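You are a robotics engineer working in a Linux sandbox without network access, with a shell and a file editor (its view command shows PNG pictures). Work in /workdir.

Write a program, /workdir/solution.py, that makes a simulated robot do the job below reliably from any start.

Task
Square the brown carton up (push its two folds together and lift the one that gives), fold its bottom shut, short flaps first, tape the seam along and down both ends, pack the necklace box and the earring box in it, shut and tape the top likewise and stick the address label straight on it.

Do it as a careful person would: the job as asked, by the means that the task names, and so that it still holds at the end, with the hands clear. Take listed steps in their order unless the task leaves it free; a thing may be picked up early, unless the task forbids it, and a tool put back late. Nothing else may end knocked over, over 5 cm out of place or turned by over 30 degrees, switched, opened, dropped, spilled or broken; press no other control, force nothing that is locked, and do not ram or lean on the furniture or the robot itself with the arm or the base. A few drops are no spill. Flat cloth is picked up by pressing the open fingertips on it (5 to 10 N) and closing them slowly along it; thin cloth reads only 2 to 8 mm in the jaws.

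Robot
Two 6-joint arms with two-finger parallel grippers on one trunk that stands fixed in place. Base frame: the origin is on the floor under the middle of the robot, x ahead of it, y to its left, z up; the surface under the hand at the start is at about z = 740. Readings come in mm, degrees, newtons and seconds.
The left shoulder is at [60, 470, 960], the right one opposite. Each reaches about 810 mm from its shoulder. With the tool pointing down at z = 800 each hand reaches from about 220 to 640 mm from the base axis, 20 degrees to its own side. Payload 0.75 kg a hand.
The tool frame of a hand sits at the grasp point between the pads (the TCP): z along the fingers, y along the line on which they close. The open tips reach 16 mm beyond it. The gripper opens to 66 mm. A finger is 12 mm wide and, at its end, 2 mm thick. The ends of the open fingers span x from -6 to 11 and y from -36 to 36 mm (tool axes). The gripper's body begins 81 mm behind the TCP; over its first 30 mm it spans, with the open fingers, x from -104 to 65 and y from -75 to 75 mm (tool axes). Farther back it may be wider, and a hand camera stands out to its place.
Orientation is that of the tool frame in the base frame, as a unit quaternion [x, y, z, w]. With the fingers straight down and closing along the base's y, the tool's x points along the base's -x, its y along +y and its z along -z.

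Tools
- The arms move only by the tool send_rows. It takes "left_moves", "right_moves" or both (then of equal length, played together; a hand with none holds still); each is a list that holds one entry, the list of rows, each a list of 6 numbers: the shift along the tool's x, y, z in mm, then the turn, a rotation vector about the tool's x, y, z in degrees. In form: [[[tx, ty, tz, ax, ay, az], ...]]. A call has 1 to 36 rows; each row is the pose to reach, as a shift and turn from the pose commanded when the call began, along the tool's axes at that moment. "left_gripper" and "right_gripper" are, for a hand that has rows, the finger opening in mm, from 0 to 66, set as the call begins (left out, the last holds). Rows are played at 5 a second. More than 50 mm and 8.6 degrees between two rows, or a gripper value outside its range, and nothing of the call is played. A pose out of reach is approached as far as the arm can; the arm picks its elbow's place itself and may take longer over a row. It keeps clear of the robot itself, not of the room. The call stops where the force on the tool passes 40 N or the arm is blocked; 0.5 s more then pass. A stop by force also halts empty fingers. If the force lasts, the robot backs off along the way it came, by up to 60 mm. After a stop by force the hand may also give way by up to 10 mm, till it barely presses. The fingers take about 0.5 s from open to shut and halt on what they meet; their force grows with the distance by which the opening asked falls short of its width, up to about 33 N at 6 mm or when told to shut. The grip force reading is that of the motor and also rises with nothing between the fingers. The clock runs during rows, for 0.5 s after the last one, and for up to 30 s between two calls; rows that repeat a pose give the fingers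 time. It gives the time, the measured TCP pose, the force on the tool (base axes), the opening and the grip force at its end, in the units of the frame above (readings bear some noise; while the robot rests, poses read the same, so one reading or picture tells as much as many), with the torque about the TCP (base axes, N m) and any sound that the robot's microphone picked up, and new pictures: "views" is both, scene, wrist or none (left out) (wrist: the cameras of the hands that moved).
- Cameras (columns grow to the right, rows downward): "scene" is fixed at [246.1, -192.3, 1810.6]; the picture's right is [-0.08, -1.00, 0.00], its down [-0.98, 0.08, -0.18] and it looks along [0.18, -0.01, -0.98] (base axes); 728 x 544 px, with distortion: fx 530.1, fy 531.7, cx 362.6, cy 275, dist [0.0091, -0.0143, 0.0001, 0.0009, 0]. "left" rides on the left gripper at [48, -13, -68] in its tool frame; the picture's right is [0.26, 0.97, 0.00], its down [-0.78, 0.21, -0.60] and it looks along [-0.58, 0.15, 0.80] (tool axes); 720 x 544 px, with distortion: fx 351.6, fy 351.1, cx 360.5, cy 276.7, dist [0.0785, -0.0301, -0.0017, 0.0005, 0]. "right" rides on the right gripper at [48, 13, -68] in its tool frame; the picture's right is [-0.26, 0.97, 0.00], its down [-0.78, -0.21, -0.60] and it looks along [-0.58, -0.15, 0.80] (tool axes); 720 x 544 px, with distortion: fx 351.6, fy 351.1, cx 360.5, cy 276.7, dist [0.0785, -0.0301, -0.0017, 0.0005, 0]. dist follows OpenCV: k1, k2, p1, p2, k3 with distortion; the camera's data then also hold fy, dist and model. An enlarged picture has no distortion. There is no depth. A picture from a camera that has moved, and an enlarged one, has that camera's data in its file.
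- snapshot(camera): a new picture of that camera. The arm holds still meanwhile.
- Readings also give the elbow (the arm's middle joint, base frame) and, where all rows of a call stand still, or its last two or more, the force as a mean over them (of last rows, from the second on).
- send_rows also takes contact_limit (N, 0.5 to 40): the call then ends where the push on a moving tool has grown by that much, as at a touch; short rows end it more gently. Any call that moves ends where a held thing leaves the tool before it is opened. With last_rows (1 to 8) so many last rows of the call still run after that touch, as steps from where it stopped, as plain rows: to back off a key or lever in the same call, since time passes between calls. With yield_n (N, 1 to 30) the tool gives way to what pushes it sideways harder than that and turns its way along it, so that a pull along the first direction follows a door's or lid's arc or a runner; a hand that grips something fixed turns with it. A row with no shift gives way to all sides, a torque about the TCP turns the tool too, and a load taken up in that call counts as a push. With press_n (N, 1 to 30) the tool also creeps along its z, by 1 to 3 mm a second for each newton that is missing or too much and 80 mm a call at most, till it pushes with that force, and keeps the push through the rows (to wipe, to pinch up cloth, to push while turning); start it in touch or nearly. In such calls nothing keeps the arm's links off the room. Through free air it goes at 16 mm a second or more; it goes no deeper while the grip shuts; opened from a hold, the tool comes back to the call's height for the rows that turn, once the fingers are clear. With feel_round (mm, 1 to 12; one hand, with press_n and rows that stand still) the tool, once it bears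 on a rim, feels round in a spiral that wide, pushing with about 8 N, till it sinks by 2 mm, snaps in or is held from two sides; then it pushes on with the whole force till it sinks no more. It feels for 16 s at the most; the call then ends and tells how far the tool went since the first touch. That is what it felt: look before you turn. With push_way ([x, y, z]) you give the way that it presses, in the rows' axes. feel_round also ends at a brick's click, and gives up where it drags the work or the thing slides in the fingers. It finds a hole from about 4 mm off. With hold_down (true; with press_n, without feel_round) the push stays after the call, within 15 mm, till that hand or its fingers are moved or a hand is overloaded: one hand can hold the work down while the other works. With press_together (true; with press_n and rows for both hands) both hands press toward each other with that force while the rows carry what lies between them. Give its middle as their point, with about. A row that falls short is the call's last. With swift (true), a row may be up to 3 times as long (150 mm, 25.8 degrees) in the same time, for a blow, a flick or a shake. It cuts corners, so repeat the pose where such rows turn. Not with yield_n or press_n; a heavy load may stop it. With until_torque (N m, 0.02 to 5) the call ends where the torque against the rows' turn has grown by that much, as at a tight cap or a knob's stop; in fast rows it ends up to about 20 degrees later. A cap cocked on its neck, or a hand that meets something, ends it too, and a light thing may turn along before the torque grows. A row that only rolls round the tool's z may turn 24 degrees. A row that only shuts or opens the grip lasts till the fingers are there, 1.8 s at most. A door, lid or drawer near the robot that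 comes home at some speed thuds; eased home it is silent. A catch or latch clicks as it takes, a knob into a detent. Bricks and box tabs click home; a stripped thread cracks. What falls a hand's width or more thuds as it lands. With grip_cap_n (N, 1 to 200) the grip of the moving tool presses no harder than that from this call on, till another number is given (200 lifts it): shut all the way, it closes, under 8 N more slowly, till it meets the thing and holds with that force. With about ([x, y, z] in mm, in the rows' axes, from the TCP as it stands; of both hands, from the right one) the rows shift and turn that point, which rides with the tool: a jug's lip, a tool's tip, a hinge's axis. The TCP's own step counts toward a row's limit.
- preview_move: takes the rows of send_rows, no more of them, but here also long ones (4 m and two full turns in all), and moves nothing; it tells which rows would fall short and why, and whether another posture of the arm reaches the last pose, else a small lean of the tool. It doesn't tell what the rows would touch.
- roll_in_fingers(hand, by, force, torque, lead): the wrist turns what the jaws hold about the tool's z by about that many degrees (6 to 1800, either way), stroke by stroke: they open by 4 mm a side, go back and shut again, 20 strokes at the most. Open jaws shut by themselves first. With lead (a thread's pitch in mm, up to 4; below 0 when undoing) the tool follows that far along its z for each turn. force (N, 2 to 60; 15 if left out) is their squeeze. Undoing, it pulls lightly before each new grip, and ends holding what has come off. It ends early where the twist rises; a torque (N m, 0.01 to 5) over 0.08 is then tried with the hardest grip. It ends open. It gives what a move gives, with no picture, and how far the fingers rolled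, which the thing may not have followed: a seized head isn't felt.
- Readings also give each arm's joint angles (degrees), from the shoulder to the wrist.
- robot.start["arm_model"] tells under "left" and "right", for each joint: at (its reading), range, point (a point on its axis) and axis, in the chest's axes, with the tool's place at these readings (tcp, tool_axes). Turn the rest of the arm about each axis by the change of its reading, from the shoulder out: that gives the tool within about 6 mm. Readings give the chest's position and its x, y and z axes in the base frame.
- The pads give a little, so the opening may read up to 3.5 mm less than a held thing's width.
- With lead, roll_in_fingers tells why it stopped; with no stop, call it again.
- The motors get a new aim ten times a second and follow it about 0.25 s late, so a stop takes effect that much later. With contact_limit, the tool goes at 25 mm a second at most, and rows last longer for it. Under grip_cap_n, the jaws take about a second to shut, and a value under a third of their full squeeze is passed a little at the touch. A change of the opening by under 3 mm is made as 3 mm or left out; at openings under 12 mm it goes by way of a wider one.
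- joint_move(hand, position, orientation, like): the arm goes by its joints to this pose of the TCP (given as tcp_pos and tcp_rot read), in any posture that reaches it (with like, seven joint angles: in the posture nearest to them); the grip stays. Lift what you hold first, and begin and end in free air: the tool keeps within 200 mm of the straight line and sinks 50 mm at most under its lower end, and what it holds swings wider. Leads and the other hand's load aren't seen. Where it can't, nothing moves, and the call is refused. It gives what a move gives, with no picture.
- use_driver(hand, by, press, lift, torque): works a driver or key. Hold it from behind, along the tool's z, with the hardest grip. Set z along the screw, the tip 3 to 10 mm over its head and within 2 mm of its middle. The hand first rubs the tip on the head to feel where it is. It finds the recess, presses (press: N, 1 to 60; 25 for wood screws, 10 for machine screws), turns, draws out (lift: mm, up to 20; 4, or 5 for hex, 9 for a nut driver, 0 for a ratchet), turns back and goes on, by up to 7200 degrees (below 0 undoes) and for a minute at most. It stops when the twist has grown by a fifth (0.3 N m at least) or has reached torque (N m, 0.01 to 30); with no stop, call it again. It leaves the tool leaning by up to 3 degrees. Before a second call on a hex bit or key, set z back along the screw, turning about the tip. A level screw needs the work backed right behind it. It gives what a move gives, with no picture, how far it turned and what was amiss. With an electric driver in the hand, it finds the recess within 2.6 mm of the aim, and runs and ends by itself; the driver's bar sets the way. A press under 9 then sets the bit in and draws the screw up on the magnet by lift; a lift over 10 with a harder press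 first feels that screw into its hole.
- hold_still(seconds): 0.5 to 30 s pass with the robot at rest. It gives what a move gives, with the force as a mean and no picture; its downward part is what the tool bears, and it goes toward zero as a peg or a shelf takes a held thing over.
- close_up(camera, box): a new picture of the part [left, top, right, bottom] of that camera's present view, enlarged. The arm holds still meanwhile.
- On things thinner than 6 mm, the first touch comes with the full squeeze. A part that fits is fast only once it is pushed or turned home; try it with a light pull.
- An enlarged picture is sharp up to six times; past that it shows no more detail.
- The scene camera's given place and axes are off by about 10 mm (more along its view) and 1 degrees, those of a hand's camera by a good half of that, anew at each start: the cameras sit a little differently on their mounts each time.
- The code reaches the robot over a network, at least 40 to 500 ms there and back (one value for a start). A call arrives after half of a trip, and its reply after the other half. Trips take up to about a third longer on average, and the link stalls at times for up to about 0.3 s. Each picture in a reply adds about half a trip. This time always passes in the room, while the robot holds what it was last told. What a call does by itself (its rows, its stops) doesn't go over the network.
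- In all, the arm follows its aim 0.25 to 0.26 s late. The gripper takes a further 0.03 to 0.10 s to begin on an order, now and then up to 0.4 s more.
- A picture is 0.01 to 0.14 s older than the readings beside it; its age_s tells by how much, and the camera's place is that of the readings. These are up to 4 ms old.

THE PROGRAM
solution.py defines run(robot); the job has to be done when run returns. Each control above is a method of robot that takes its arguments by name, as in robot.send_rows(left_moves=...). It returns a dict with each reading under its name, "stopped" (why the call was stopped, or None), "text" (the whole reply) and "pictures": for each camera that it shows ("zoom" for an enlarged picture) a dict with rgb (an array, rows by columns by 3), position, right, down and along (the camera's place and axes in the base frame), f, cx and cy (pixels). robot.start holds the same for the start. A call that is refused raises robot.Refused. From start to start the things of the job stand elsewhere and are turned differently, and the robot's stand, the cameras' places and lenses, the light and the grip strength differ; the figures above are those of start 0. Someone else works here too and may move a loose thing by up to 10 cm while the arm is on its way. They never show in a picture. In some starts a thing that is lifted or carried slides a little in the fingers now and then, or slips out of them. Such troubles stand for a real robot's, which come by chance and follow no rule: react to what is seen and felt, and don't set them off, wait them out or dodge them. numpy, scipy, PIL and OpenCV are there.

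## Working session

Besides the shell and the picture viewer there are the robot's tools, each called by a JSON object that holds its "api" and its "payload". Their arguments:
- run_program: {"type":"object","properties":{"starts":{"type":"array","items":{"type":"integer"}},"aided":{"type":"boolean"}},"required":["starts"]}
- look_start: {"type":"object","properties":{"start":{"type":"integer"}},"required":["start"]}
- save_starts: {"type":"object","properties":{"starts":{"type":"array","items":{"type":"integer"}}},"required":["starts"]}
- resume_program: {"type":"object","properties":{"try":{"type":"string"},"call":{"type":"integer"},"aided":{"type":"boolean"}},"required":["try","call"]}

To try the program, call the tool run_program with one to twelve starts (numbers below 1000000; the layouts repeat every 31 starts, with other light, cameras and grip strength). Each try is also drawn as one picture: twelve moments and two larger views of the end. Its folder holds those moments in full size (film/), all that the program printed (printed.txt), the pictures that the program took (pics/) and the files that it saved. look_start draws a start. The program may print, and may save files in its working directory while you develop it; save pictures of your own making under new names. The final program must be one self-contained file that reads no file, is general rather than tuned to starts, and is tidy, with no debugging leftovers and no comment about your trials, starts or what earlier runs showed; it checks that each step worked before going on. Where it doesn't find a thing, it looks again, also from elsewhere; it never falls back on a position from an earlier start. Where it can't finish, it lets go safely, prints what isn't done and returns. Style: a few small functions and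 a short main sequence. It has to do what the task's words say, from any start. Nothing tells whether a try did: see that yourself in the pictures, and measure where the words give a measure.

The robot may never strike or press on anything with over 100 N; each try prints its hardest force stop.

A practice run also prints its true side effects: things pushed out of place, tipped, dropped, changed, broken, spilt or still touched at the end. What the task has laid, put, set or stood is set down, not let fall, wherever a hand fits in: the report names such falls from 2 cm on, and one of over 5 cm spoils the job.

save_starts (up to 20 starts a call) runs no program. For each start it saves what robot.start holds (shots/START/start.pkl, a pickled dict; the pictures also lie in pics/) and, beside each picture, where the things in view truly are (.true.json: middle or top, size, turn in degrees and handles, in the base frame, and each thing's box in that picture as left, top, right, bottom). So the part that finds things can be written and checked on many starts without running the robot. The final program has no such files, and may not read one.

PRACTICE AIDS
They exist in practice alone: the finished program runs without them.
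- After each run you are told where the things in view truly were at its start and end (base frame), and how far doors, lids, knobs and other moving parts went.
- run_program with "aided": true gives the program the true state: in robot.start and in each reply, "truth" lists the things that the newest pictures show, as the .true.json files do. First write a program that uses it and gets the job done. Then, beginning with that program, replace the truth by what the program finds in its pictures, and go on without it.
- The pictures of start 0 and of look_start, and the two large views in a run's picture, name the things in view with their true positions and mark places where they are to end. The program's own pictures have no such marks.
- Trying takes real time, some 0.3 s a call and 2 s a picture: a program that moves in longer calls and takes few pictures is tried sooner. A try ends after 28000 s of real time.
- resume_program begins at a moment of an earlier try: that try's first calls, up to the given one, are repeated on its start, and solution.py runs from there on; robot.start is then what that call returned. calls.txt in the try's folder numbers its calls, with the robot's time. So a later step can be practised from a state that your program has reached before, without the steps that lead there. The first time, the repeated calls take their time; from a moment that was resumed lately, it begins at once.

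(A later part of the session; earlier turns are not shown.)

```bash
cd /workdir && cat dev/lib0.py dev/vis0.py dev/lib1.py
```

```text
import json, time, pickle
import numpy as np
import cv2
from scipy.spatial.transform import Rotation as Rot, Slerp

def unit(v):
    v = np.asarray(v, float); return v/np.linalg.norm(v)
def rot(axis, deg):
    return Rot.from_rotvec(unit(axis)*np.radians(deg)).as_matrix()
def tool(z, y):
    z = unit(z); y = unit(np.asarray(y, float)-z*np.dot(y, z))
    return np.column_stack([np.cross(y, z), y, z])
def ang(A, B):
    return np.degrees(Rot.from_matrix(A.T@B).magnitude())
def pose(r, h):
    return np.array(r[h+'_tcp_pos']), Rot.from_quat(r[h+'_tcp_rot']).as_matrix()
DOWN = tool([0,0,-1],[0,1,0])
np.set_printoptions(precision=1, suppress=True, linewidth=200)

SIDE = {'left': 1, 'right': -1}
UPPER, FORE, HAND = 305.9, 300.0, 199.8
LO = np.array([-175, -104, 2, -175, -105, -175.]); HI = np.array([175, 70, 178, 175, 126, 175.])
FLANGE = np.array([[0,0,1],[0,1,0],[-1,0,0.]])
def rx(a):
    c, s = np.cos(np.radians(a)), np.sin(np.radians(a)); return np.array([[1,0,0],[0,c,-s],[0,s,c]])
def ry(a):
    c, s = np.cos(np.radians(a)), np.sin(np.radians(a)); return np.array([[c,0,s],[0,1,0],[-s,0,c]])
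def rz(a):
    c, s = np.cos(np.radians(a)), np.sin(np.radians(a)); return np.array([[c,-s,0],[s,c,0],[0,0,1]])
def chain(h, q):
    s = SIDE[h]
    base = np.array([60, 470*s, 960.]); A = rz(-s*q[0])
    elbow = base + A@ry(q[1]-78.75)@[UPPER,0,0]
    F = A@ry(q[1]+q[2]-90); wrist = elbow + F[:,0]*FORE
    G = F@rx(-s*q[3]); H = G@ry(q[4]); R = H@rx(-s*q[5])@FLANGE
    p = wrist + R[:,2]*HAND
    axes = np.array([[0,0,-s], A[:,1], A[:,1], -s*F[:,0], G[:,1], -s*R[:,2]])
    pts = np.array([base, base, elbow, wrist, wrist, wrist])
    return p, R, axes, pts
def fk(h, q):
    return chain(h, q)[:2]
def jac(h, q):
    p, R, axes, pts = chain(h, q)
    return np.vstack([np.cross(axes, p-pts).T/1000, axes.T])
def ik_all(h, p, R):
    s = SIDE[h]
    w = np.asarray(p, float) - R[:,2]*HAND - [60, 470*s, 960]
    d = np.linalg.norm(w)
    if d > UPPER+FORE-0.5 or d < 20: return []
    az = np.degrees(np.arctan2(w[1], w[0])); el = np.degrees(np.arcsin(w[2]/d))
    e1 = el + np.degrees(np.arccos((UPPER**2+d*d-FORE**2)/(2*UPPER*d)))
    e2 = el - np.degrees(np.arccos((FORE**2+d*d-UPPER**2)/(2*FORE*d)))
    q2 = 78.75-e1; q3 = 90-q2-e2
    M = (rz(az)@ry(-e2)).T@R@FLANGE.T
    b = np.degrees(np.arccos(np.clip(M[0,0], -1, 1)))
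    a = np.degrees(np.arctan2(M[1,0], -M[2,0])); c = np.degrees(np.arctan2(M[0,1], M[0,2]))
    wrap = lambda v: (v+180) % 360-180
    return [np.array([-s*az, q2, q3, wrap(-s*(a+k)), m*b, wrap(-s*(c+k))]) for k, m in ((0, 1), (180, -1))]
def ik(h, p, R, near):
    sol = ik_all(h, p, R)
    return min(sol, key=lambda q: np.abs(q-near).sum()) if sol else None
def joints(r, h):
    return np.delete(np.array(r[h+'_joint angles'], float), 2)

class Log:
    def __init__(self, robot):
        self.robot = robot; self.start = robot.start; self.Refused = robot.Refused; self.calls = []
    def __getattr__(self, name):
        def f(**kw):
            r = getattr(self.robot, name)(**kw)
            self.calls.append((name, kw, {k: v for k, v in r.items() if k != 'pictures'}))
            extra={k: v for k, v in r.items() if not k.startswith(('stopped', 'left', 'right', 'chest')) and k not in ('stops so far', 'taken', 't', 'text', 'pictures', 'truth', 'stopped')}
            if extra: print('  EXTRA', r.get('t'), name, str(extra)[:300])
            return r
        return f
    def save(self, extra=None):
        pickle.dump((self.calls, extra), open('log.pkl', 'wb'))
def cam_of(pic):
    return np.array(pic['position'],float), np.column_stack([pic['right'],pic['down'],pic['along']])
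def intr(pic):
    K=np.array([[pic['f'],0,pic['cx']],[0,pic.get('fy',pic['f']),pic['cy']],[0,0,1.]])
    return K,np.array(pic.get('dist',np.zeros(5)),float)
def ortho(C):
    u,_,v=np.linalg.svd(C); return u@v
def proj(pic,P,cam=None):
    c,C=cam or pic.get('cam') or cam_of(pic); K,d=intr(pic)
    X=(np.asarray(P,float)-c)@C; x=X[...,0]/X[...,2]; y=X[...,1]/X[...,2]; r2=x*x+y*y
    g=1+d[0]*r2+d[1]*r2*r2+d[4]*r2**3
    xd=x*g+2*d[2]*x*y+d[3]*(r2+2*x*x); yd=y*g+d[2]*(r2+2*y*y)+2*d[3]*x*y
    out=np.stack([xd*K[0,0]+K[0,2],yd*K[1,1]+K[1,2]],-1)
    out[(X[...,2]<1)|(r2>2.5)]=-1e4
    return out
def rays(pic,uv,cam=None):
    c,C=cam or pic.get('cam') or cam_of(pic); K,d=intr(pic)
    n=cv2.undistortPoints(np.asarray(uv,float).reshape(-1,1,2),K,d).reshape(-1,2)
    return np.column_stack([n,np.ones(len(n))])@C.T
def onplane(pic,uv,z,cam=None):
    c,C=cam or pic.get('cam') or cam_of(pic); r=rays(pic,uv,cam); return c+r*((z-c[2])/r[:,2])[:,None]
import re
SAG = np.array([0, -.22, -.11, -.67, -.66, 0]); FRIC = np.array([.17, .49, .12, .14, .17, .15]); LOADF = np.array([0, .09, .09, 0, 0, 0])
def gravity(h, q):
    p, R, ax, pts = chain(h, q)
    ms = [(.8, (pts[1]+pts[2])/2, 1), (.3, pts[2]*.7+pts[3]*.3, 2), (.4, pts[2]*.2+pts[3]*.8, 3), (.15, pts[3]+R[:,2]*50, 4), (.55, p-R[:,2]*105-R[:,0]*10, 5)]
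    t = np.zeros(6)
    for m, x, l in ms:
        t[:l+1] += m*.00981*np.einsum('ij,ij->i', np.cross(x-pts[:l+1], [0,0,-1]), ax[:l+1])
    return t
GIVE = np.array([.18, .18, .2, .75, .75, 2.3])
def wrench(force, arm):
    return np.r_[force, np.cross(arm, force)/1000]
def lag(h, q, way, load):
    g = gravity(h, q); extra = jac(h, q).T@load
    return SAG*g - GIVE*extra + way*(FRIC+LOADF*np.abs(g+extra))
def quat(R): return Rot.from_matrix(R).as_quat().tolist()
def between(a, b, t):
    return a[0]+(b[0]-a[0])*t, a[1]@Rot.from_rotvec(Rot.from_matrix(a[1].T@b[1]).as_rotvec()*t).as_matrix()

class Arm:
    def __init__(self, h):
        self.h = h; self.off = np.zeros(6); self.mount = np.zeros(6); self.cmd = None
        self.bias = np.zeros(6); self.way = np.zeros(6); self.push = np.zeros(6); self.weight = (0, np.zeros(3))
    def read(self, r):
        h = self.h; p, R = pose(r, h); q = joints(r, h)
        fine = ik(h, p, R, q)
        if fine is not None and np.abs(fine-q).max() < 1: q = fine
        self.q = q+self.off; self.p, self.R = fk(h, self.q); self.force = np.array(r[h+'_wrist_force']); self.moment = np.array(r[h+'_moment']); self.opening = r[h+'_opening']
    def set_offsets(self, off, mount):
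        self.q = self.q+off-self.off; self.goal = self.goal+off-self.off; self.off, self.mount = off, mount
        self.p, self.R = fk(self.h, self.q); self.aim = fk(self.h, self.goal)
    def order(self, q, push=np.zeros(6)):
        step = q-self.goal
        self.way = np.clip(self.way+step/.15, -1, 1); self.goal = q
        self.aim = fk(self.h, q); self.push = push
        load = push+wrench(-Z*self.weight[0], self.aim[1]@self.weight[1])
        return fk(self.h, q-self.off+lag(self.h, q, self.way, load)+self.bias)

class Bot:
    def __init__(self, robot):
        self.robot = robot; self.arms = {h: Arm(h) for h in SIDE}; self.L = self.arms['left']; self.R = self.arms['right']
        self.scene_error = np.zeros(6); self.took(robot.start)
    def took(self, r):
        self.r = r
        if 'truth' in r: self.truth = {t['name'].replace('brown carton ', ''): t for t in r['truth']}
        if 'left_tcp_pos' in r:
            for a in self.arms.values(): a.read(r)
            self.t = r['t']
        return r
    def jump(self, h, p, R, near=None):
        a = self.arms[h]; q = ik(h, p, R, a.q if near is None else near)
        a.goal = a.q; a.bias[:] = 0; cmd = a.order(q)
        r = self.took(self.robot.joint_move(hand=h, position=cmd[0].tolist(), orientation=quat(cmd[1]), like=np.insert(q-a.off, 2, 0).tolist()))
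        a.cmd = cmd
        if r['stopped']: print('STOP jump', r['stopped'])
    def play(self, cmds, grip={}, **kw):
        rows = {h: [self.arms[h].cmd] for h in cmds}
        for step in zip(*cmds.values()):
            n = int(max(max(np.linalg.norm(c[0]-rows[h][-1][0])/48, ang(c[1], rows[h][-1][1])/8.2) for h, c in zip(cmds, step)))+1
            for h, c in zip(cmds, step): rows[h] += [between(rows[h][-1], c, (i+1)/n) for i in range(n)]
        cmds = {h: c[1:] for h, c in rows.items()}
        n = len(next(iter(cmds.values())))
        for i in range(0, n, 36):
            args = dict(kw)
            for h, c in cmds.items():
                p0, R0 = self.arms[h].cmd
                args[h+'_moves'] = [[np.append(R0.T@(p-p0), np.degrees(Rot.from_matrix(R0.T@R).as_rotvec())).tolist() for p, R in c[i:i+36]]]
                if h in grip: args[h+'_gripper'] = grip[h]
            r = self.took(self.robot.send_rows(**args))
            for h, c in cmds.items(): self.arms[h].cmd = c[i:i+36][-1]
            DEVLOG.append({h: {k: np.copy(v) for k, v in vars(a).items() if k in ('q', 'goal', 'way', 'push', 'force', 'moment', 'opening', 'bias')} for h, a in self.arms.items()})
            if r['stopped'] or 'short' in r['text']:
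                print('STOP', r['t'], str(r['stopped'])[:70], [l for l in r['text'].split('\n') if 'short' in l])
            if r['stopped']:
                for h in cmds: self.jump(h, self.arms[h].p, self.arms[h].R)
                return False
        return True
    def follow(self, paths, grip={}, speed=20, turn=5, **kw):
        """paths: hand -> list of true poses (equal lengths)"""
        dense = {h: [] for h in paths}; last = {h: (*self.arms[h].aim, self.arms[h].push) for h in paths}
        paths = {h: [(np.asarray(w[0], float), w[1], w[2] if len(w) > 2 else np.zeros(6)) for w in ws] for h, ws in paths.items()}
        for k in range(len(next(iter(paths.values())))):
            n = max(max(np.linalg.norm(np.asarray(w[k][0])-last[h][0])/speed, ang(w[k][1], last[h][1])/turn, np.linalg.norm(w[k][2]-last[h][2])/2) for h, w in paths.items())
            n = max(1, int(np.ceil(n)))
            for h, w in paths.items():
                nxt = w[k]
                dense[h] += [(*between(last[h], nxt, t), last[h][2]+(nxt[2]-last[h][2])*t) for t in np.arange(1, n+1)/n]; last[h] = nxt
        cmds = {}
        for h, w in dense.items():
            a = self.arms[h]; cmds[h] = []
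            for p, R, push in w:
                q = ik(h, p, R, a.goal)
                if q is None or (q < LO).any() or (q > HI).any(): raise RuntimeError(f'{h} cannot reach {p} {q}')
                cmds[h].append(a.order(q, push))
        return self.play(cmds, grip, **kw)
    def swing(self, goals, grip={}):
        n = 1
        for h, q in goals.items():
            poses = [fk(h, g) for g in np.linspace(self.arms[h].goal, q, 13)]
            n = max(n, *(12*max(np.linalg.norm(u[0]-v[0])/34, ang(u[1], v[1])/6.5) for u, v in zip(poses, poses[1:])))
        steps = np.linspace(0, 1, int(n)+2)[1:].tolist()+[1]
        starts = {h: self.arms[h].goal for h in goals}
        return self.play({h: [self.arms[h].order(starts[h]+(q-starts[h])*t) for t in steps] for h, q in goals.items()}, grip)
    def view(self, cam='scene', box=None):
        h = None if cam == 'scene' else cam
        v = dict(self.look(cam, box), hand=h, q=h and self.arms[h].q-self.arms[h].off)
        v['grey'] = cv2.cvtColor(v['rgb'], cv2.COLOR_RGB2GRAY)
        v['cam'] = true_cam(v, self.arms[h].off, self.arms[h].mount) if h else true_cam(v, None, self.scene_error)
        return v
    def go(self, h, *poses, grip=None, **kw):
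        return self.follow({h: list(poses)}, {} if grip is None else {h: grip}, **kw)
    def grip(self, h, w, **kw):
        return self.play({h: [self.arms[h].cmd]*2}, {h: w}, **kw)
    def settle(self, *hands, tol=1.2, tries=3):
        for _ in range(tries):
            cmds = {}
            for h in hands:
                a = self.arms[h]; e = a.goal-a.q
                if np.linalg.norm(a.aim[0]-a.p) < tol and np.abs(e).max() < .6: continue
                big = np.abs(e) > .06
                a.bias += np.where(big & (e*a.way > 0), e*.9, 0); a.way = np.where(big, np.sign(e), a.way)
                cmds[h] = [a.order(a.goal, a.push)]*2
            if not cmds: return
            self.play(cmds)
    def look(self, cam='scene', box=None):
        r = self.took(self.robot.snapshot(camera=cam) if box is None else self.robot.close_up(camera=cam, box=[int(v) for v in box]))
        return r['pictures'][cam if box is None else 'zoom']
    def say(self, tag=''):
        s = f'{self.t:.0f}s {tag}:'
        for a in self.arms.values():
            if a.cmd is not None: s += f' {a.h[0].upper()}{a.p.round().astype(int)} e{a.p-a.aim[0]} F{a.force.round().astype(int)}' + (f' o{a.opening}' if 0 < a.opening < 66 else '')
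        print(re.sub(' +', ' ', s))
    def state(self, tag=''):
        t = self.truth; c = t.get('brown carton')
        s = f'   [{tag}] ' + (f"front {c['centre']} yaw {c['yaw']} tilt {c['tilt']} " if c else '')
        s += ' '.join(f"{''.join(w[0] for w in k.split())}={v['now']:.0f}" for k, v in sorted(t.items()) if 'now' in v)
        print(s)
    def brief(self, tag=''):
        t = self.truth; c = t.get('brown carton')
        s = f'{self.t:.0f}s {tag}: ' + (f"{[round(v) for v in c['centre']]} y{c['yaw']:.0f} t{c['tilt']} " if c else '')
        s += ' '.join(f"{''.join(w[0] for w in k.split())}={v['now']:.0f}" for k, v in sorted(t.items()) if 'now' in v and abs(v['now']) > 1.5 and k not in ('back wall', 'right wall'))
        for a in self.arms.values(): s += f' {a.h[0].upper()}e{(a.p-a.aim[0]).round().astype(int)}'
        print(re.sub(' +', ' ', s))
def dev_save(b, name, **extra):
    st = {h: {k: v for k, v in vars(a).items()} for h, a in b.arms.items()}
    pickle.dump((st, {k: v for k, v in vars(b).items() if k not in ('robot', 'arms', 'L', 'R', 'r')}, extra), open(f'state_{name}.pkl', 'wb'))
    print('SAVED', name, 'after call', len(b.robot.calls), 't', b.t)
def dev_load(robot, path):
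    b = Bot(robot); st, rest, extra = pickle.load(open('/workdir/runs/'+path, 'rb'))
    for h, a in b.arms.items(): vars(a).update(st[h])
    vars(b).update(rest)
    return b
def lean(toward, deg, y):
    """tool whose fingers point down and, by deg, along the level direction toward"""
    return tool(unit(toward)*np.sin(np.radians(deg))-np.array([0,0,np.cos(np.radians(deg))]), y)
def tip(p, R):
    return np.asarray(p, float)-R@[2.5, 0, 16], R
X, Y, Z = np.eye(3)
DEVLOG = []
```

```bash
cd /workdir && cat dev/calib.py dev/col.py
```

```text
from scipy.optimize import least_squares
def eye_pose(h, place, target, roll=0, dip=12):
    """Tool pose that puts the hand's camera at place, with target dip degrees above the picture's middle."""
    s = SIDE[h]
    mount = ortho(np.array([[.26*s, .97, 0], [-.78, .21*s, -.6], [-.58, .15*s, .8]]).T)
    along = unit(np.asarray(target, float)-place); down = unit(Z-along*along[2])
    R = np.column_stack([np.cross(down, along), down, along])@rz(roll)@rx(-dip)@mount.T
    return place-R@[48, -13*s, -68], R
def true_cam(view, off, mount):
    h, q = view['hand'], view['q']; c, C = cam_of(view); C = ortho(C)
    if h is None:
        return c+mount[:3], Rot.from_rotvec(np.radians(mount[3:])).as_matrix()@C
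    (p0, R0), (p1, R1) = fk(h, q), fk(h, q+off)
    return p1+R1@(R0.T@(c-p0)+mount[:3]), R1@rx(mount[3])@ry(mount[4])@R0.T@C
def board_frame(centre, yaw=0, tilt=30):
    return centre, rz(yaw)@ry(tilt)@np.array([[0, 0, 1], [-1, 0, 0], [0, -1, 0.]])
def warp(view, P, cam=None):
    uv = proj(view, P, cam).astype(np.float32)
    return cv2.remap(view['grey'], uv[..., 0], uv[..., 1], cv2.INTER_LINEAR)
def match_board(ref, view, board):
    """Pixels of the same spots of the leaflet in two views."""
    o, B = board; size = np.array([760, 520])
    place = lambda xy: o+(xy-size/2)@B[:, :2].T
    grid = np.dstack(np.meshgrid(np.arange(size[0]), np.arange(size[1]))).astype(float)
    a, b = warp(ref, place(grid)), warp(view, place(grid))
    sift = cv2.SIFT_create(contrastThreshold=.02)
    (ka, da), (kb, db) = sift.detectAndCompute(a, None), sift.detectAndCompute(b, None)
    if min(len(ka), len(kb)) < 20: return None
    m = [x for x, y in cv2.BFMatcher().knnMatch(da, db, 2) if x.distance < .8*y.distance]
    if len(m) < 15: return None
    pa, pb = np.array([ka[x.queryIdx].pt for x in m]), np.array([kb[x.trainIdx].pt for x in m])
    H, good = cv2.findHomography(pa, pb, cv2.RANSAC, 2.)
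    if H is None or good.sum() < 15: return None
    spots = cv2.goodFeaturesToTrack(a, 300, .02, 9).reshape(-1, 2).astype(int)
    a = cv2.GaussianBlur(a, (0, 0), 1)
    for _ in range(2):
        b = cv2.GaussianBlur(warp(view, place(cv2.perspectiveTransform(grid, H))), (0, 0), 1)
        pa, pb = [], []
        for x, y in spots[(spots >= 16).all(1) & (spots < size-16).all(1)]:
            s = cv2.matchTemplate(b[y-15:y+16, x-15:x+16], a[y-11:y+12, x-11:x+12], cv2.TM_CCOEFF_NORMED)
            j, i = np.unravel_index(s.argmax(), s.shape)
            if s[j, i] > .9 and 0 < min(i, j) and max(i, j) < 8:
                pa.append([x, y]); pb.append([x+i-4+peak(*s[j, i-1:i+2]), y+j-4+peak(*s[j-1:j+2, i])])
        if len(pa) < 20: return None
        pa, pb = np.array(pa, float), cv2.perspectiveTransform(np.array([pb], float), H)[0]
        H, good = cv2.findHomography(pa, pb, cv2.RANSAC, .7)
        if H is None or good.sum() < 20: return None
    good = good.ravel() > 0
    return proj(ref, place(pa[good])), proj(view, place(pb[good]))
def peak(a, b, c):
    return .5*(a-c)/min(a-2*b+c, -1e-9)
SPREAD = np.array(([1, .6, .6, 2, 2, 3]+[8, 8, 8, .5, .5, .01])*2+[15, 15, 15, 1.2, 1.2, 1.2]+[150, 15, .05])
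def fit_board(ref, pairs, centre):
    """Joint offsets and camera mounts of both arms, the scene camera's error, and the leaflet's plane."""
    def parts(x):
        return {'left': (x[:6], x[6:12]), 'right': (x[12:18], x[18:24]), None: (None, x[24:30])}
    def spots(x, uv):
        o, B = board_frame(centre+x[30]*X, x[31], 30+x[32]); cam = true_cam(ref, *parts(x)[ref['hand']])
        d = rays(ref, uv, cam)
        return cam[0]+d*((o-cam[0])@B[:, 2]/(d@B[:, 2]))[:, None]
    def misses(y):
        x = y*SPREAD
        return np.concatenate([(proj(v, spots(x, a), true_cam(v, *parts(x)[v['hand']]))-b).ravel() for v, a, b in pairs]+[y])
    y = least_squares(misses, np.zeros(len(SPREAD)), max_nfev=15).x
    fit = least_squares(misses, y, loss='soft_l1', f_scale=.5, max_nfev=15); x = fit.x*SPREAD
    P = spots(x, np.vstack([a for _, a, _ in pairs]))
    return parts(x), board_frame(np.median(P, 0), x[31], 30+x[32]), np.median(np.abs(fit.fun))
LOOKS = {'right': [((280, -480, 1160), -50), ((470, -480, 1160), 100), ((280, 50, 1040), 150), ((280, 50, 1160), 50), ((280, -80, 1040), -50)],
         'left': [((470, 120, 1040), 0), ((380, 120, 1160), -100), ((280, -150, 1160), -100), ((470, -20, 940), 0), ((280, -20, 1160), 150)]}
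PARK = {'left': np.array([45, -25, 110, 0, 90, 0.])*[0, 1, 1, 1, 1, 1]+[-10, 0, 0, 0, 0, 0], 'right': np.array([-25, -25, 110, 0, 90, 0.])}
def upright(h, p, R):
    sol = ik_all(h, p, R)
    return sol[0] if sol and (sol[0] > LO+2).all() and (sol[0] < HI-2).all() else None
def calibrate(b):
    centre = np.array([740, -200, 870.]); pairs = []
    def glance(h, place, roll, dip=12):
        q = upright(h, *eye_pose(h, np.array(place, float), centre, roll, dip))
        if q is None: return None
        b.swing({h: q})
        return b.view(h)
    def add(view):
        m = view and match_board(ref, view, board)
        if m: pairs.append((view, *m))
        print('view', view and view['hand'], m and len(m[0]))
    for h in SIDE: b.jump(h, *fk(h, b.arms[h].q))
    b.swing(PARK)
    ref = glance('right', (300, -250, 1040), 0, 20); board = board_frame(centre)
    for h in LOOKS:
        for place, roll in LOOKS[h]:
            add(glance(h, place, roll))
            if len(pairs) == 2:
                _, board, _ = fit_board(ref, pairs, centre); centre = board[0]
        b.swing({h: PARK[h]})
    scene = b.view('scene')
    uv = proj(scene, [board[0]+board[1]@[i, j, 0] for i in (-220, 220) for j in (-160, 160)])
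    add(b.view('scene', box_round(scene, uv)))
    parts, board, miss = fit_board(ref, pairs, centre)
    for h in SIDE: b.arms[h].set_offsets(*parts[h])
    b.scene_error = parts[None][1]; b.board = board
    print('calibrated', miss, parts, board)
    return ref, pairs
def box_round(pic, uv, pad=0):
    size = np.array(pic['rgb'].shape[1::-1])
    return np.r_[np.clip(uv.min(0)-pad, 0, size-40), np.clip(uv.max(0)+pad, 40, size)]
import itertools
class Box:
    def __init__(self, centre, R, size):
        self.c, self.R, self.half = np.asarray(centre, float), R, np.asarray(size, float)/2
    def moved(self, p, R):
        return Box(p+R@self.c, R@self.R, self.half*2)
    def skin(self, step=12):
        g = np.stack(np.meshgrid(*[np.linspace(-1, 1, int(2*a/step)+2) for a in self.half]), -1).reshape(-1, 3)
        return self.c+(g[np.abs(g).max(1) > .999]*self.half)@self.R.T
def span(lo, hi):
    return Box(np.add(lo, hi)/2, np.eye(3), np.abs(np.subtract(hi, lo)))
def rod(a, b, width):
    return Box((a+b)/2, tool(b-a, [.1, .2, 1]), (width, width, np.linalg.norm(b-a)))
BODY = [span((-22, -75, -103), (22, 75, -81)), span((-104, -22, -111), (-22, 22, -96)), span((-125, -22, -145), (-22, 22, -111)),
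        span((22, -24, -92), (65, 24, -66)), span((-32, -32, -200), (32, 32, -103))]
BODY_SKIN = np.vstack([box.skin(14) for box in BODY])
FINGER = np.vstack([np.linspace(np.add(a, np.subtract(b, a)*t), np.add(c, np.subtract(d, c)*t), 8) for t in (0, .5, 1)
                    for a, b, c, d in (((-1, 0, 16), (9, 0, 16), (-34, 4, -62), (31, 4, -62)), ((-1, 2, 16), (9, 2, 16), (-34, 33, -62), (31, 33, -62)))])
def hull(h, q, opening):
    """Balls that cover the hand and the arm. The fingertips may touch, so theirs have a radius below zero."""
    p, R, _, pts = chain(h, q)
    finger = FINGER+[0, opening/2, 0]; slack = -18*np.clip((finger[:, 2]+50)/66, 0, 1)
    arm = np.vstack([np.linspace(pts[3], pts[2], 9), np.linspace(pts[2], pts[1], 7)[1:5]])
    hand = p+np.vstack([finger, finger*[1, -1, 1], BODY_SKIN])@R.T
    return np.vstack([hand, arm]), np.r_[slack, slack, np.zeros(len(BODY_SKIN)), np.full(len(arm), 42)]
def arm_boxes(h, q, opening):
    p, R, _, pts = chain(h, q); w = opening/2
    fingers = [span((-34, -w-33, -81), (31, w+33, -25)), span((-17, -w-17, -25), (20, w+17, 16))]
    return [box.moved(p, R) for box in BODY+fingers]+[rod(pts[3], pts[2], 76), rod(pts[2], pts[1], 80)]
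def gaps(P, radii, boxes):
    R = np.hstack([b.R for b in boxes]); shift = np.concatenate([b.c@b.R for b in boxes]); half = np.concatenate([b.half for b in boxes])
    d = (np.abs(P@R-shift)-half).reshape(len(P), -1, 3); out = np.maximum(d, 0)
    depth = np.minimum(np.maximum(np.maximum(d[..., 0], d[..., 1]), d[..., 2]), 0)
    return (np.sqrt(np.einsum('ijk,ijk->ij', out, out))+depth-radii[:, None]).min(0)
def clearances(h, q, opening, boxes, load=None, touch=False):
    P, radii = hull(h, q, opening)
    if load is not None:
        p, R = fk(h, q); P = np.vstack([P, p+load@R.T]); radii = np.r_[radii, np.zeros(len(load))]
    return gaps(P, radii if touch else np.maximum(radii, 0), boxes)
def clearance(h, q, opening, boxes, load=None):
    return clearances(h, q, opening, boxes, load, True).min()
def joint_margin(q):
    return min((q-LO).min(), (HI-q).min(), q[2]-12)
def trace(h, poses, q):
    qs = []
    for last, pose_ in zip(poses[:1]+poses, poses):
        parts = 1+int(ang(last[1], pose_[1])/15)
        for k in range(parts):
            new = ik(h, *(pose_ if k == parts-1 else between(last, pose_, (k+1)/parts)), q)
            if new is None or joint_margin(new) < 2 or new[4]*np.sign(q[4]) < 12 or np.abs(new-q).max() > 60: return None
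            q = new
        qs.append(q)
    return qs
def rate(h, poses, opening, rooms, bar=-99, load=None, enough=30):
    """The best way of the arm through these poses: its score and its joint angles."""
    best = (bar, None)
    for first in ik_all(h, *poses[0]):
        qs = trace(h, poses, first)
        if qs is None: continue
        cost = max(max(0, 20-joint_margin(q))*.6+max(0, 25-abs(q[4]))*.5 for q in qs)+.03*np.abs(np.diff(qs, axis=0)).sum()+.02*abs(first[3])
        score = enough-cost
        for q, room in list(zip(qs, rooms))[::-1]:
            if score <= best[0]: break
            score = min(score, clearance(h, q, opening, room, load)-cost)
        if score > best[0]: best = (score, qs)
    return best
def choose(h, options, opening, rooms, load=None, bar=-25):
    """options: key -> poses. Gives the key, the poses and the joint angles of the one with most room."""
    best = (bar, None, None)
    for key, poses in options.items():
        score, qs = rate(h, poses, opening, rooms if isinstance(rooms[0], list) else [rooms]*len(poses), best[0], load)
        if qs: best = (score, key, qs)
    if best[1] is None: raise RuntimeError(f'the {h} hand has no way')
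    print('   choose', h, np.round(best[1], 1), 'score', round(best[0]), best[2][0].round(), best[2][-1].round())
    return best[1], options[best[1]], best[2]
SWEEP = np.array([10, 9, 7, 3.5, 3.5, 2.5])
def route(h, a, b, opening, boxes, load=None):
    """Joint angles to pass on a free way from a to b."""
    ends = [(q, clearances(h, q, opening, boxes, load)-3) for q in (a, b)]
    def free(u, v):
        for t in sorted(np.linspace(0, 1, int(np.abs(v-u)@SWEEP/30)+2)[1:], key=lambda t: abs(t-.6)):
            q = u+(v-u)*t; need = np.minimum(25, np.minimum(*(gap+np.abs(q-end)@SWEEP*.04 for end, gap in ends)))
            if (clearances(h, q, opening, boxes, load) < need).any(): return False
        return True
    def raised(q, dz):
        p, R = fk(h, q); up = ik(h, p+dz*Z, R, q)
        return up if up is not None and joint_margin(up) > 2 and np.abs(up-q).max() < 60 else np.clip(q-[0, dz/8, 0, 0, 0, 0], LO+2, HI-2)
    for via in [[]]+[[raised(q, dz) for q in qs] for dz in (60, 130, 220) for qs in ((a,), (b,), (a, b))]:
        if all(free(u, v) for u, v in zip([a]+via, via+[b])): return via+[b]
    rng = np.random.default_rng(0); trees = [[a]], [[b]]
    nearest = lambda tree, q: min(tree, key=lambda way: np.abs(way[-1]-q)@SWEEP)
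    for k in range(1500):
        aim = np.clip(a+(b-a)*rng.random()+rng.normal(size=6)*[25, 25, 25, 40, 35, 40]-[0, 15, 0, 0, 0, 0], LO+3, HI-3)
        way = nearest(trees[k % 2], aim); step = aim-way[-1]
        q = way[-1]+step*min(1, rng.choice([60, 200, 500])/(np.abs(step)@SWEEP))
        if not free(way[-1], q): continue
        trees[k % 2].append(way+[q]); rest = nearest(trees[1-k % 2], q)
        if free(q, rest[-1]):
            way = (way+[q]+rest[::-1])[::1-2*(k % 2)]; short = []
            while len(way) > 1:
                way = way[next(i for i in range(len(way)-1, 0, -1) if i == 1 or free(way[0], way[i])):]; short.append(way[0])
            return short
    raise RuntimeError(f'the {h} arm has no free way')
def other(h): return 'left' if h == 'right' else 'right'
def around(b, h, boxes):
    a = b.arms[other(h)]
    return boxes+arm_boxes(a.h, a.goal, a.opening)
def travel(b, h, q, boxes, grip=None, load=None):
    a = b.arms[h]
    for via in route(h, a.goal, q, a.opening if grip is None else grip, around(b, h, boxes), load):
        b.swing({h: via}, {} if grip is None else {h: grip})
    if np.abs(a.q-q).max() > 12: print('POSTURE', a.q, q); b.jump(h, *fk(h, q), q)
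def aimed(heading, dip, roll=0):
    """Tool that points along heading, dipped; without roll it closes level and its block is up."""
    return rz(heading)@ry(dip-90)@DOWN@rz(roll)
def finger_at(P, R, y=0):
    return np.asarray(P, float)-R@[4, y, 16], R

LONG, WIDE, TALL, FLAP, CARD = 210, 150, 101, 75, 3.5
class Carton:
    """Squared carton: x along the seam, z out of the end whose flaps are in work, the origin in its middle."""
    def __init__(self, centre, R):
        self.c, self.R = np.asarray(centre, float), R
    def at(self, x, y, z):
        return self.c+self.R@[x, y, z]
    def flap(self, side, end, angle):
        """Middle of the hinge, way to the free edge and outward normal. side: 0, 2 short flaps; 1, 3 long ones."""
        out = rz(90*side)@X; short = side % 2 == 0; s, c = np.sin(np.radians(angle)), np.cos(np.radians(angle))
        hinge = out*(LONG if short else WIDE)/2+Z*end*(TALL/2-CARD*short)
        return self.at(*hinge), self.R@(Z*end*c-out*s), self.R@(Z*end*s+out*c)
    def boxes(self, upper=(0, 0, 0, 0), lower=(0, 0, 0, 0)):
        parts = []
        for side in range(4):
            out = rz(90*side)@X; deep, wide = (LONG, WIDE) if side % 2 == 0 else (WIDE, LONG)
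            parts.append(Box(self.at(*out*(deep+CARD)/2), self.R@rz(90*side), (CARD, wide, TALL)))
            for end, angles in ((1, upper), (-1, lower)):
                if angles[side] is None: continue
                hinge, way, normal = self.flap(side, end, angles[side])
                parts.append(Box(hinge+way*FLAP/2+normal*CARD/2, np.column_stack([normal, np.cross(way, normal), way]), (CARD, wide, FLAP)))
        return parts
def dev_room(truth):
    room = [span((250, -700, 660), (1100, 1000, 740)), span((-400, -650, 633), (175, 650, 835))]
    for n in ('necklace box', 'earring box', 'label feeder', 'red tape gun'):
        if n in truth: t = truth[n]; room.append(Box(t['centre'], rz(t['yaw']), t['size']))
    if 'carton leaflet' in truth:
        t = truth['carton leaflet']; o, B = board_frame(np.array(t['centre']), t['yaw']+90); room.append(Box(o, B, (420, 301, 10)))
    return room
TRUTH7 = {'necklace box': dict(centre=[426, 289, 755], size=[50, 120, 30], yaw=180), 'earring box': dict(centre=[341, 282, 757], size=[50, 70, 34], yaw=-69),
          'label feeder': dict(centre=[533, 206, 777], size=[120, 118, 75], yaw=-122), 'red tape gun': dict(centre=[424, -465, 769], size=[307, 125, 58], yaw=16),
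          'carton leaflet': dict(centre=[731, -118, 873], yaw=-83)}
def over(yaw): return rz(yaw)@DOWN
```

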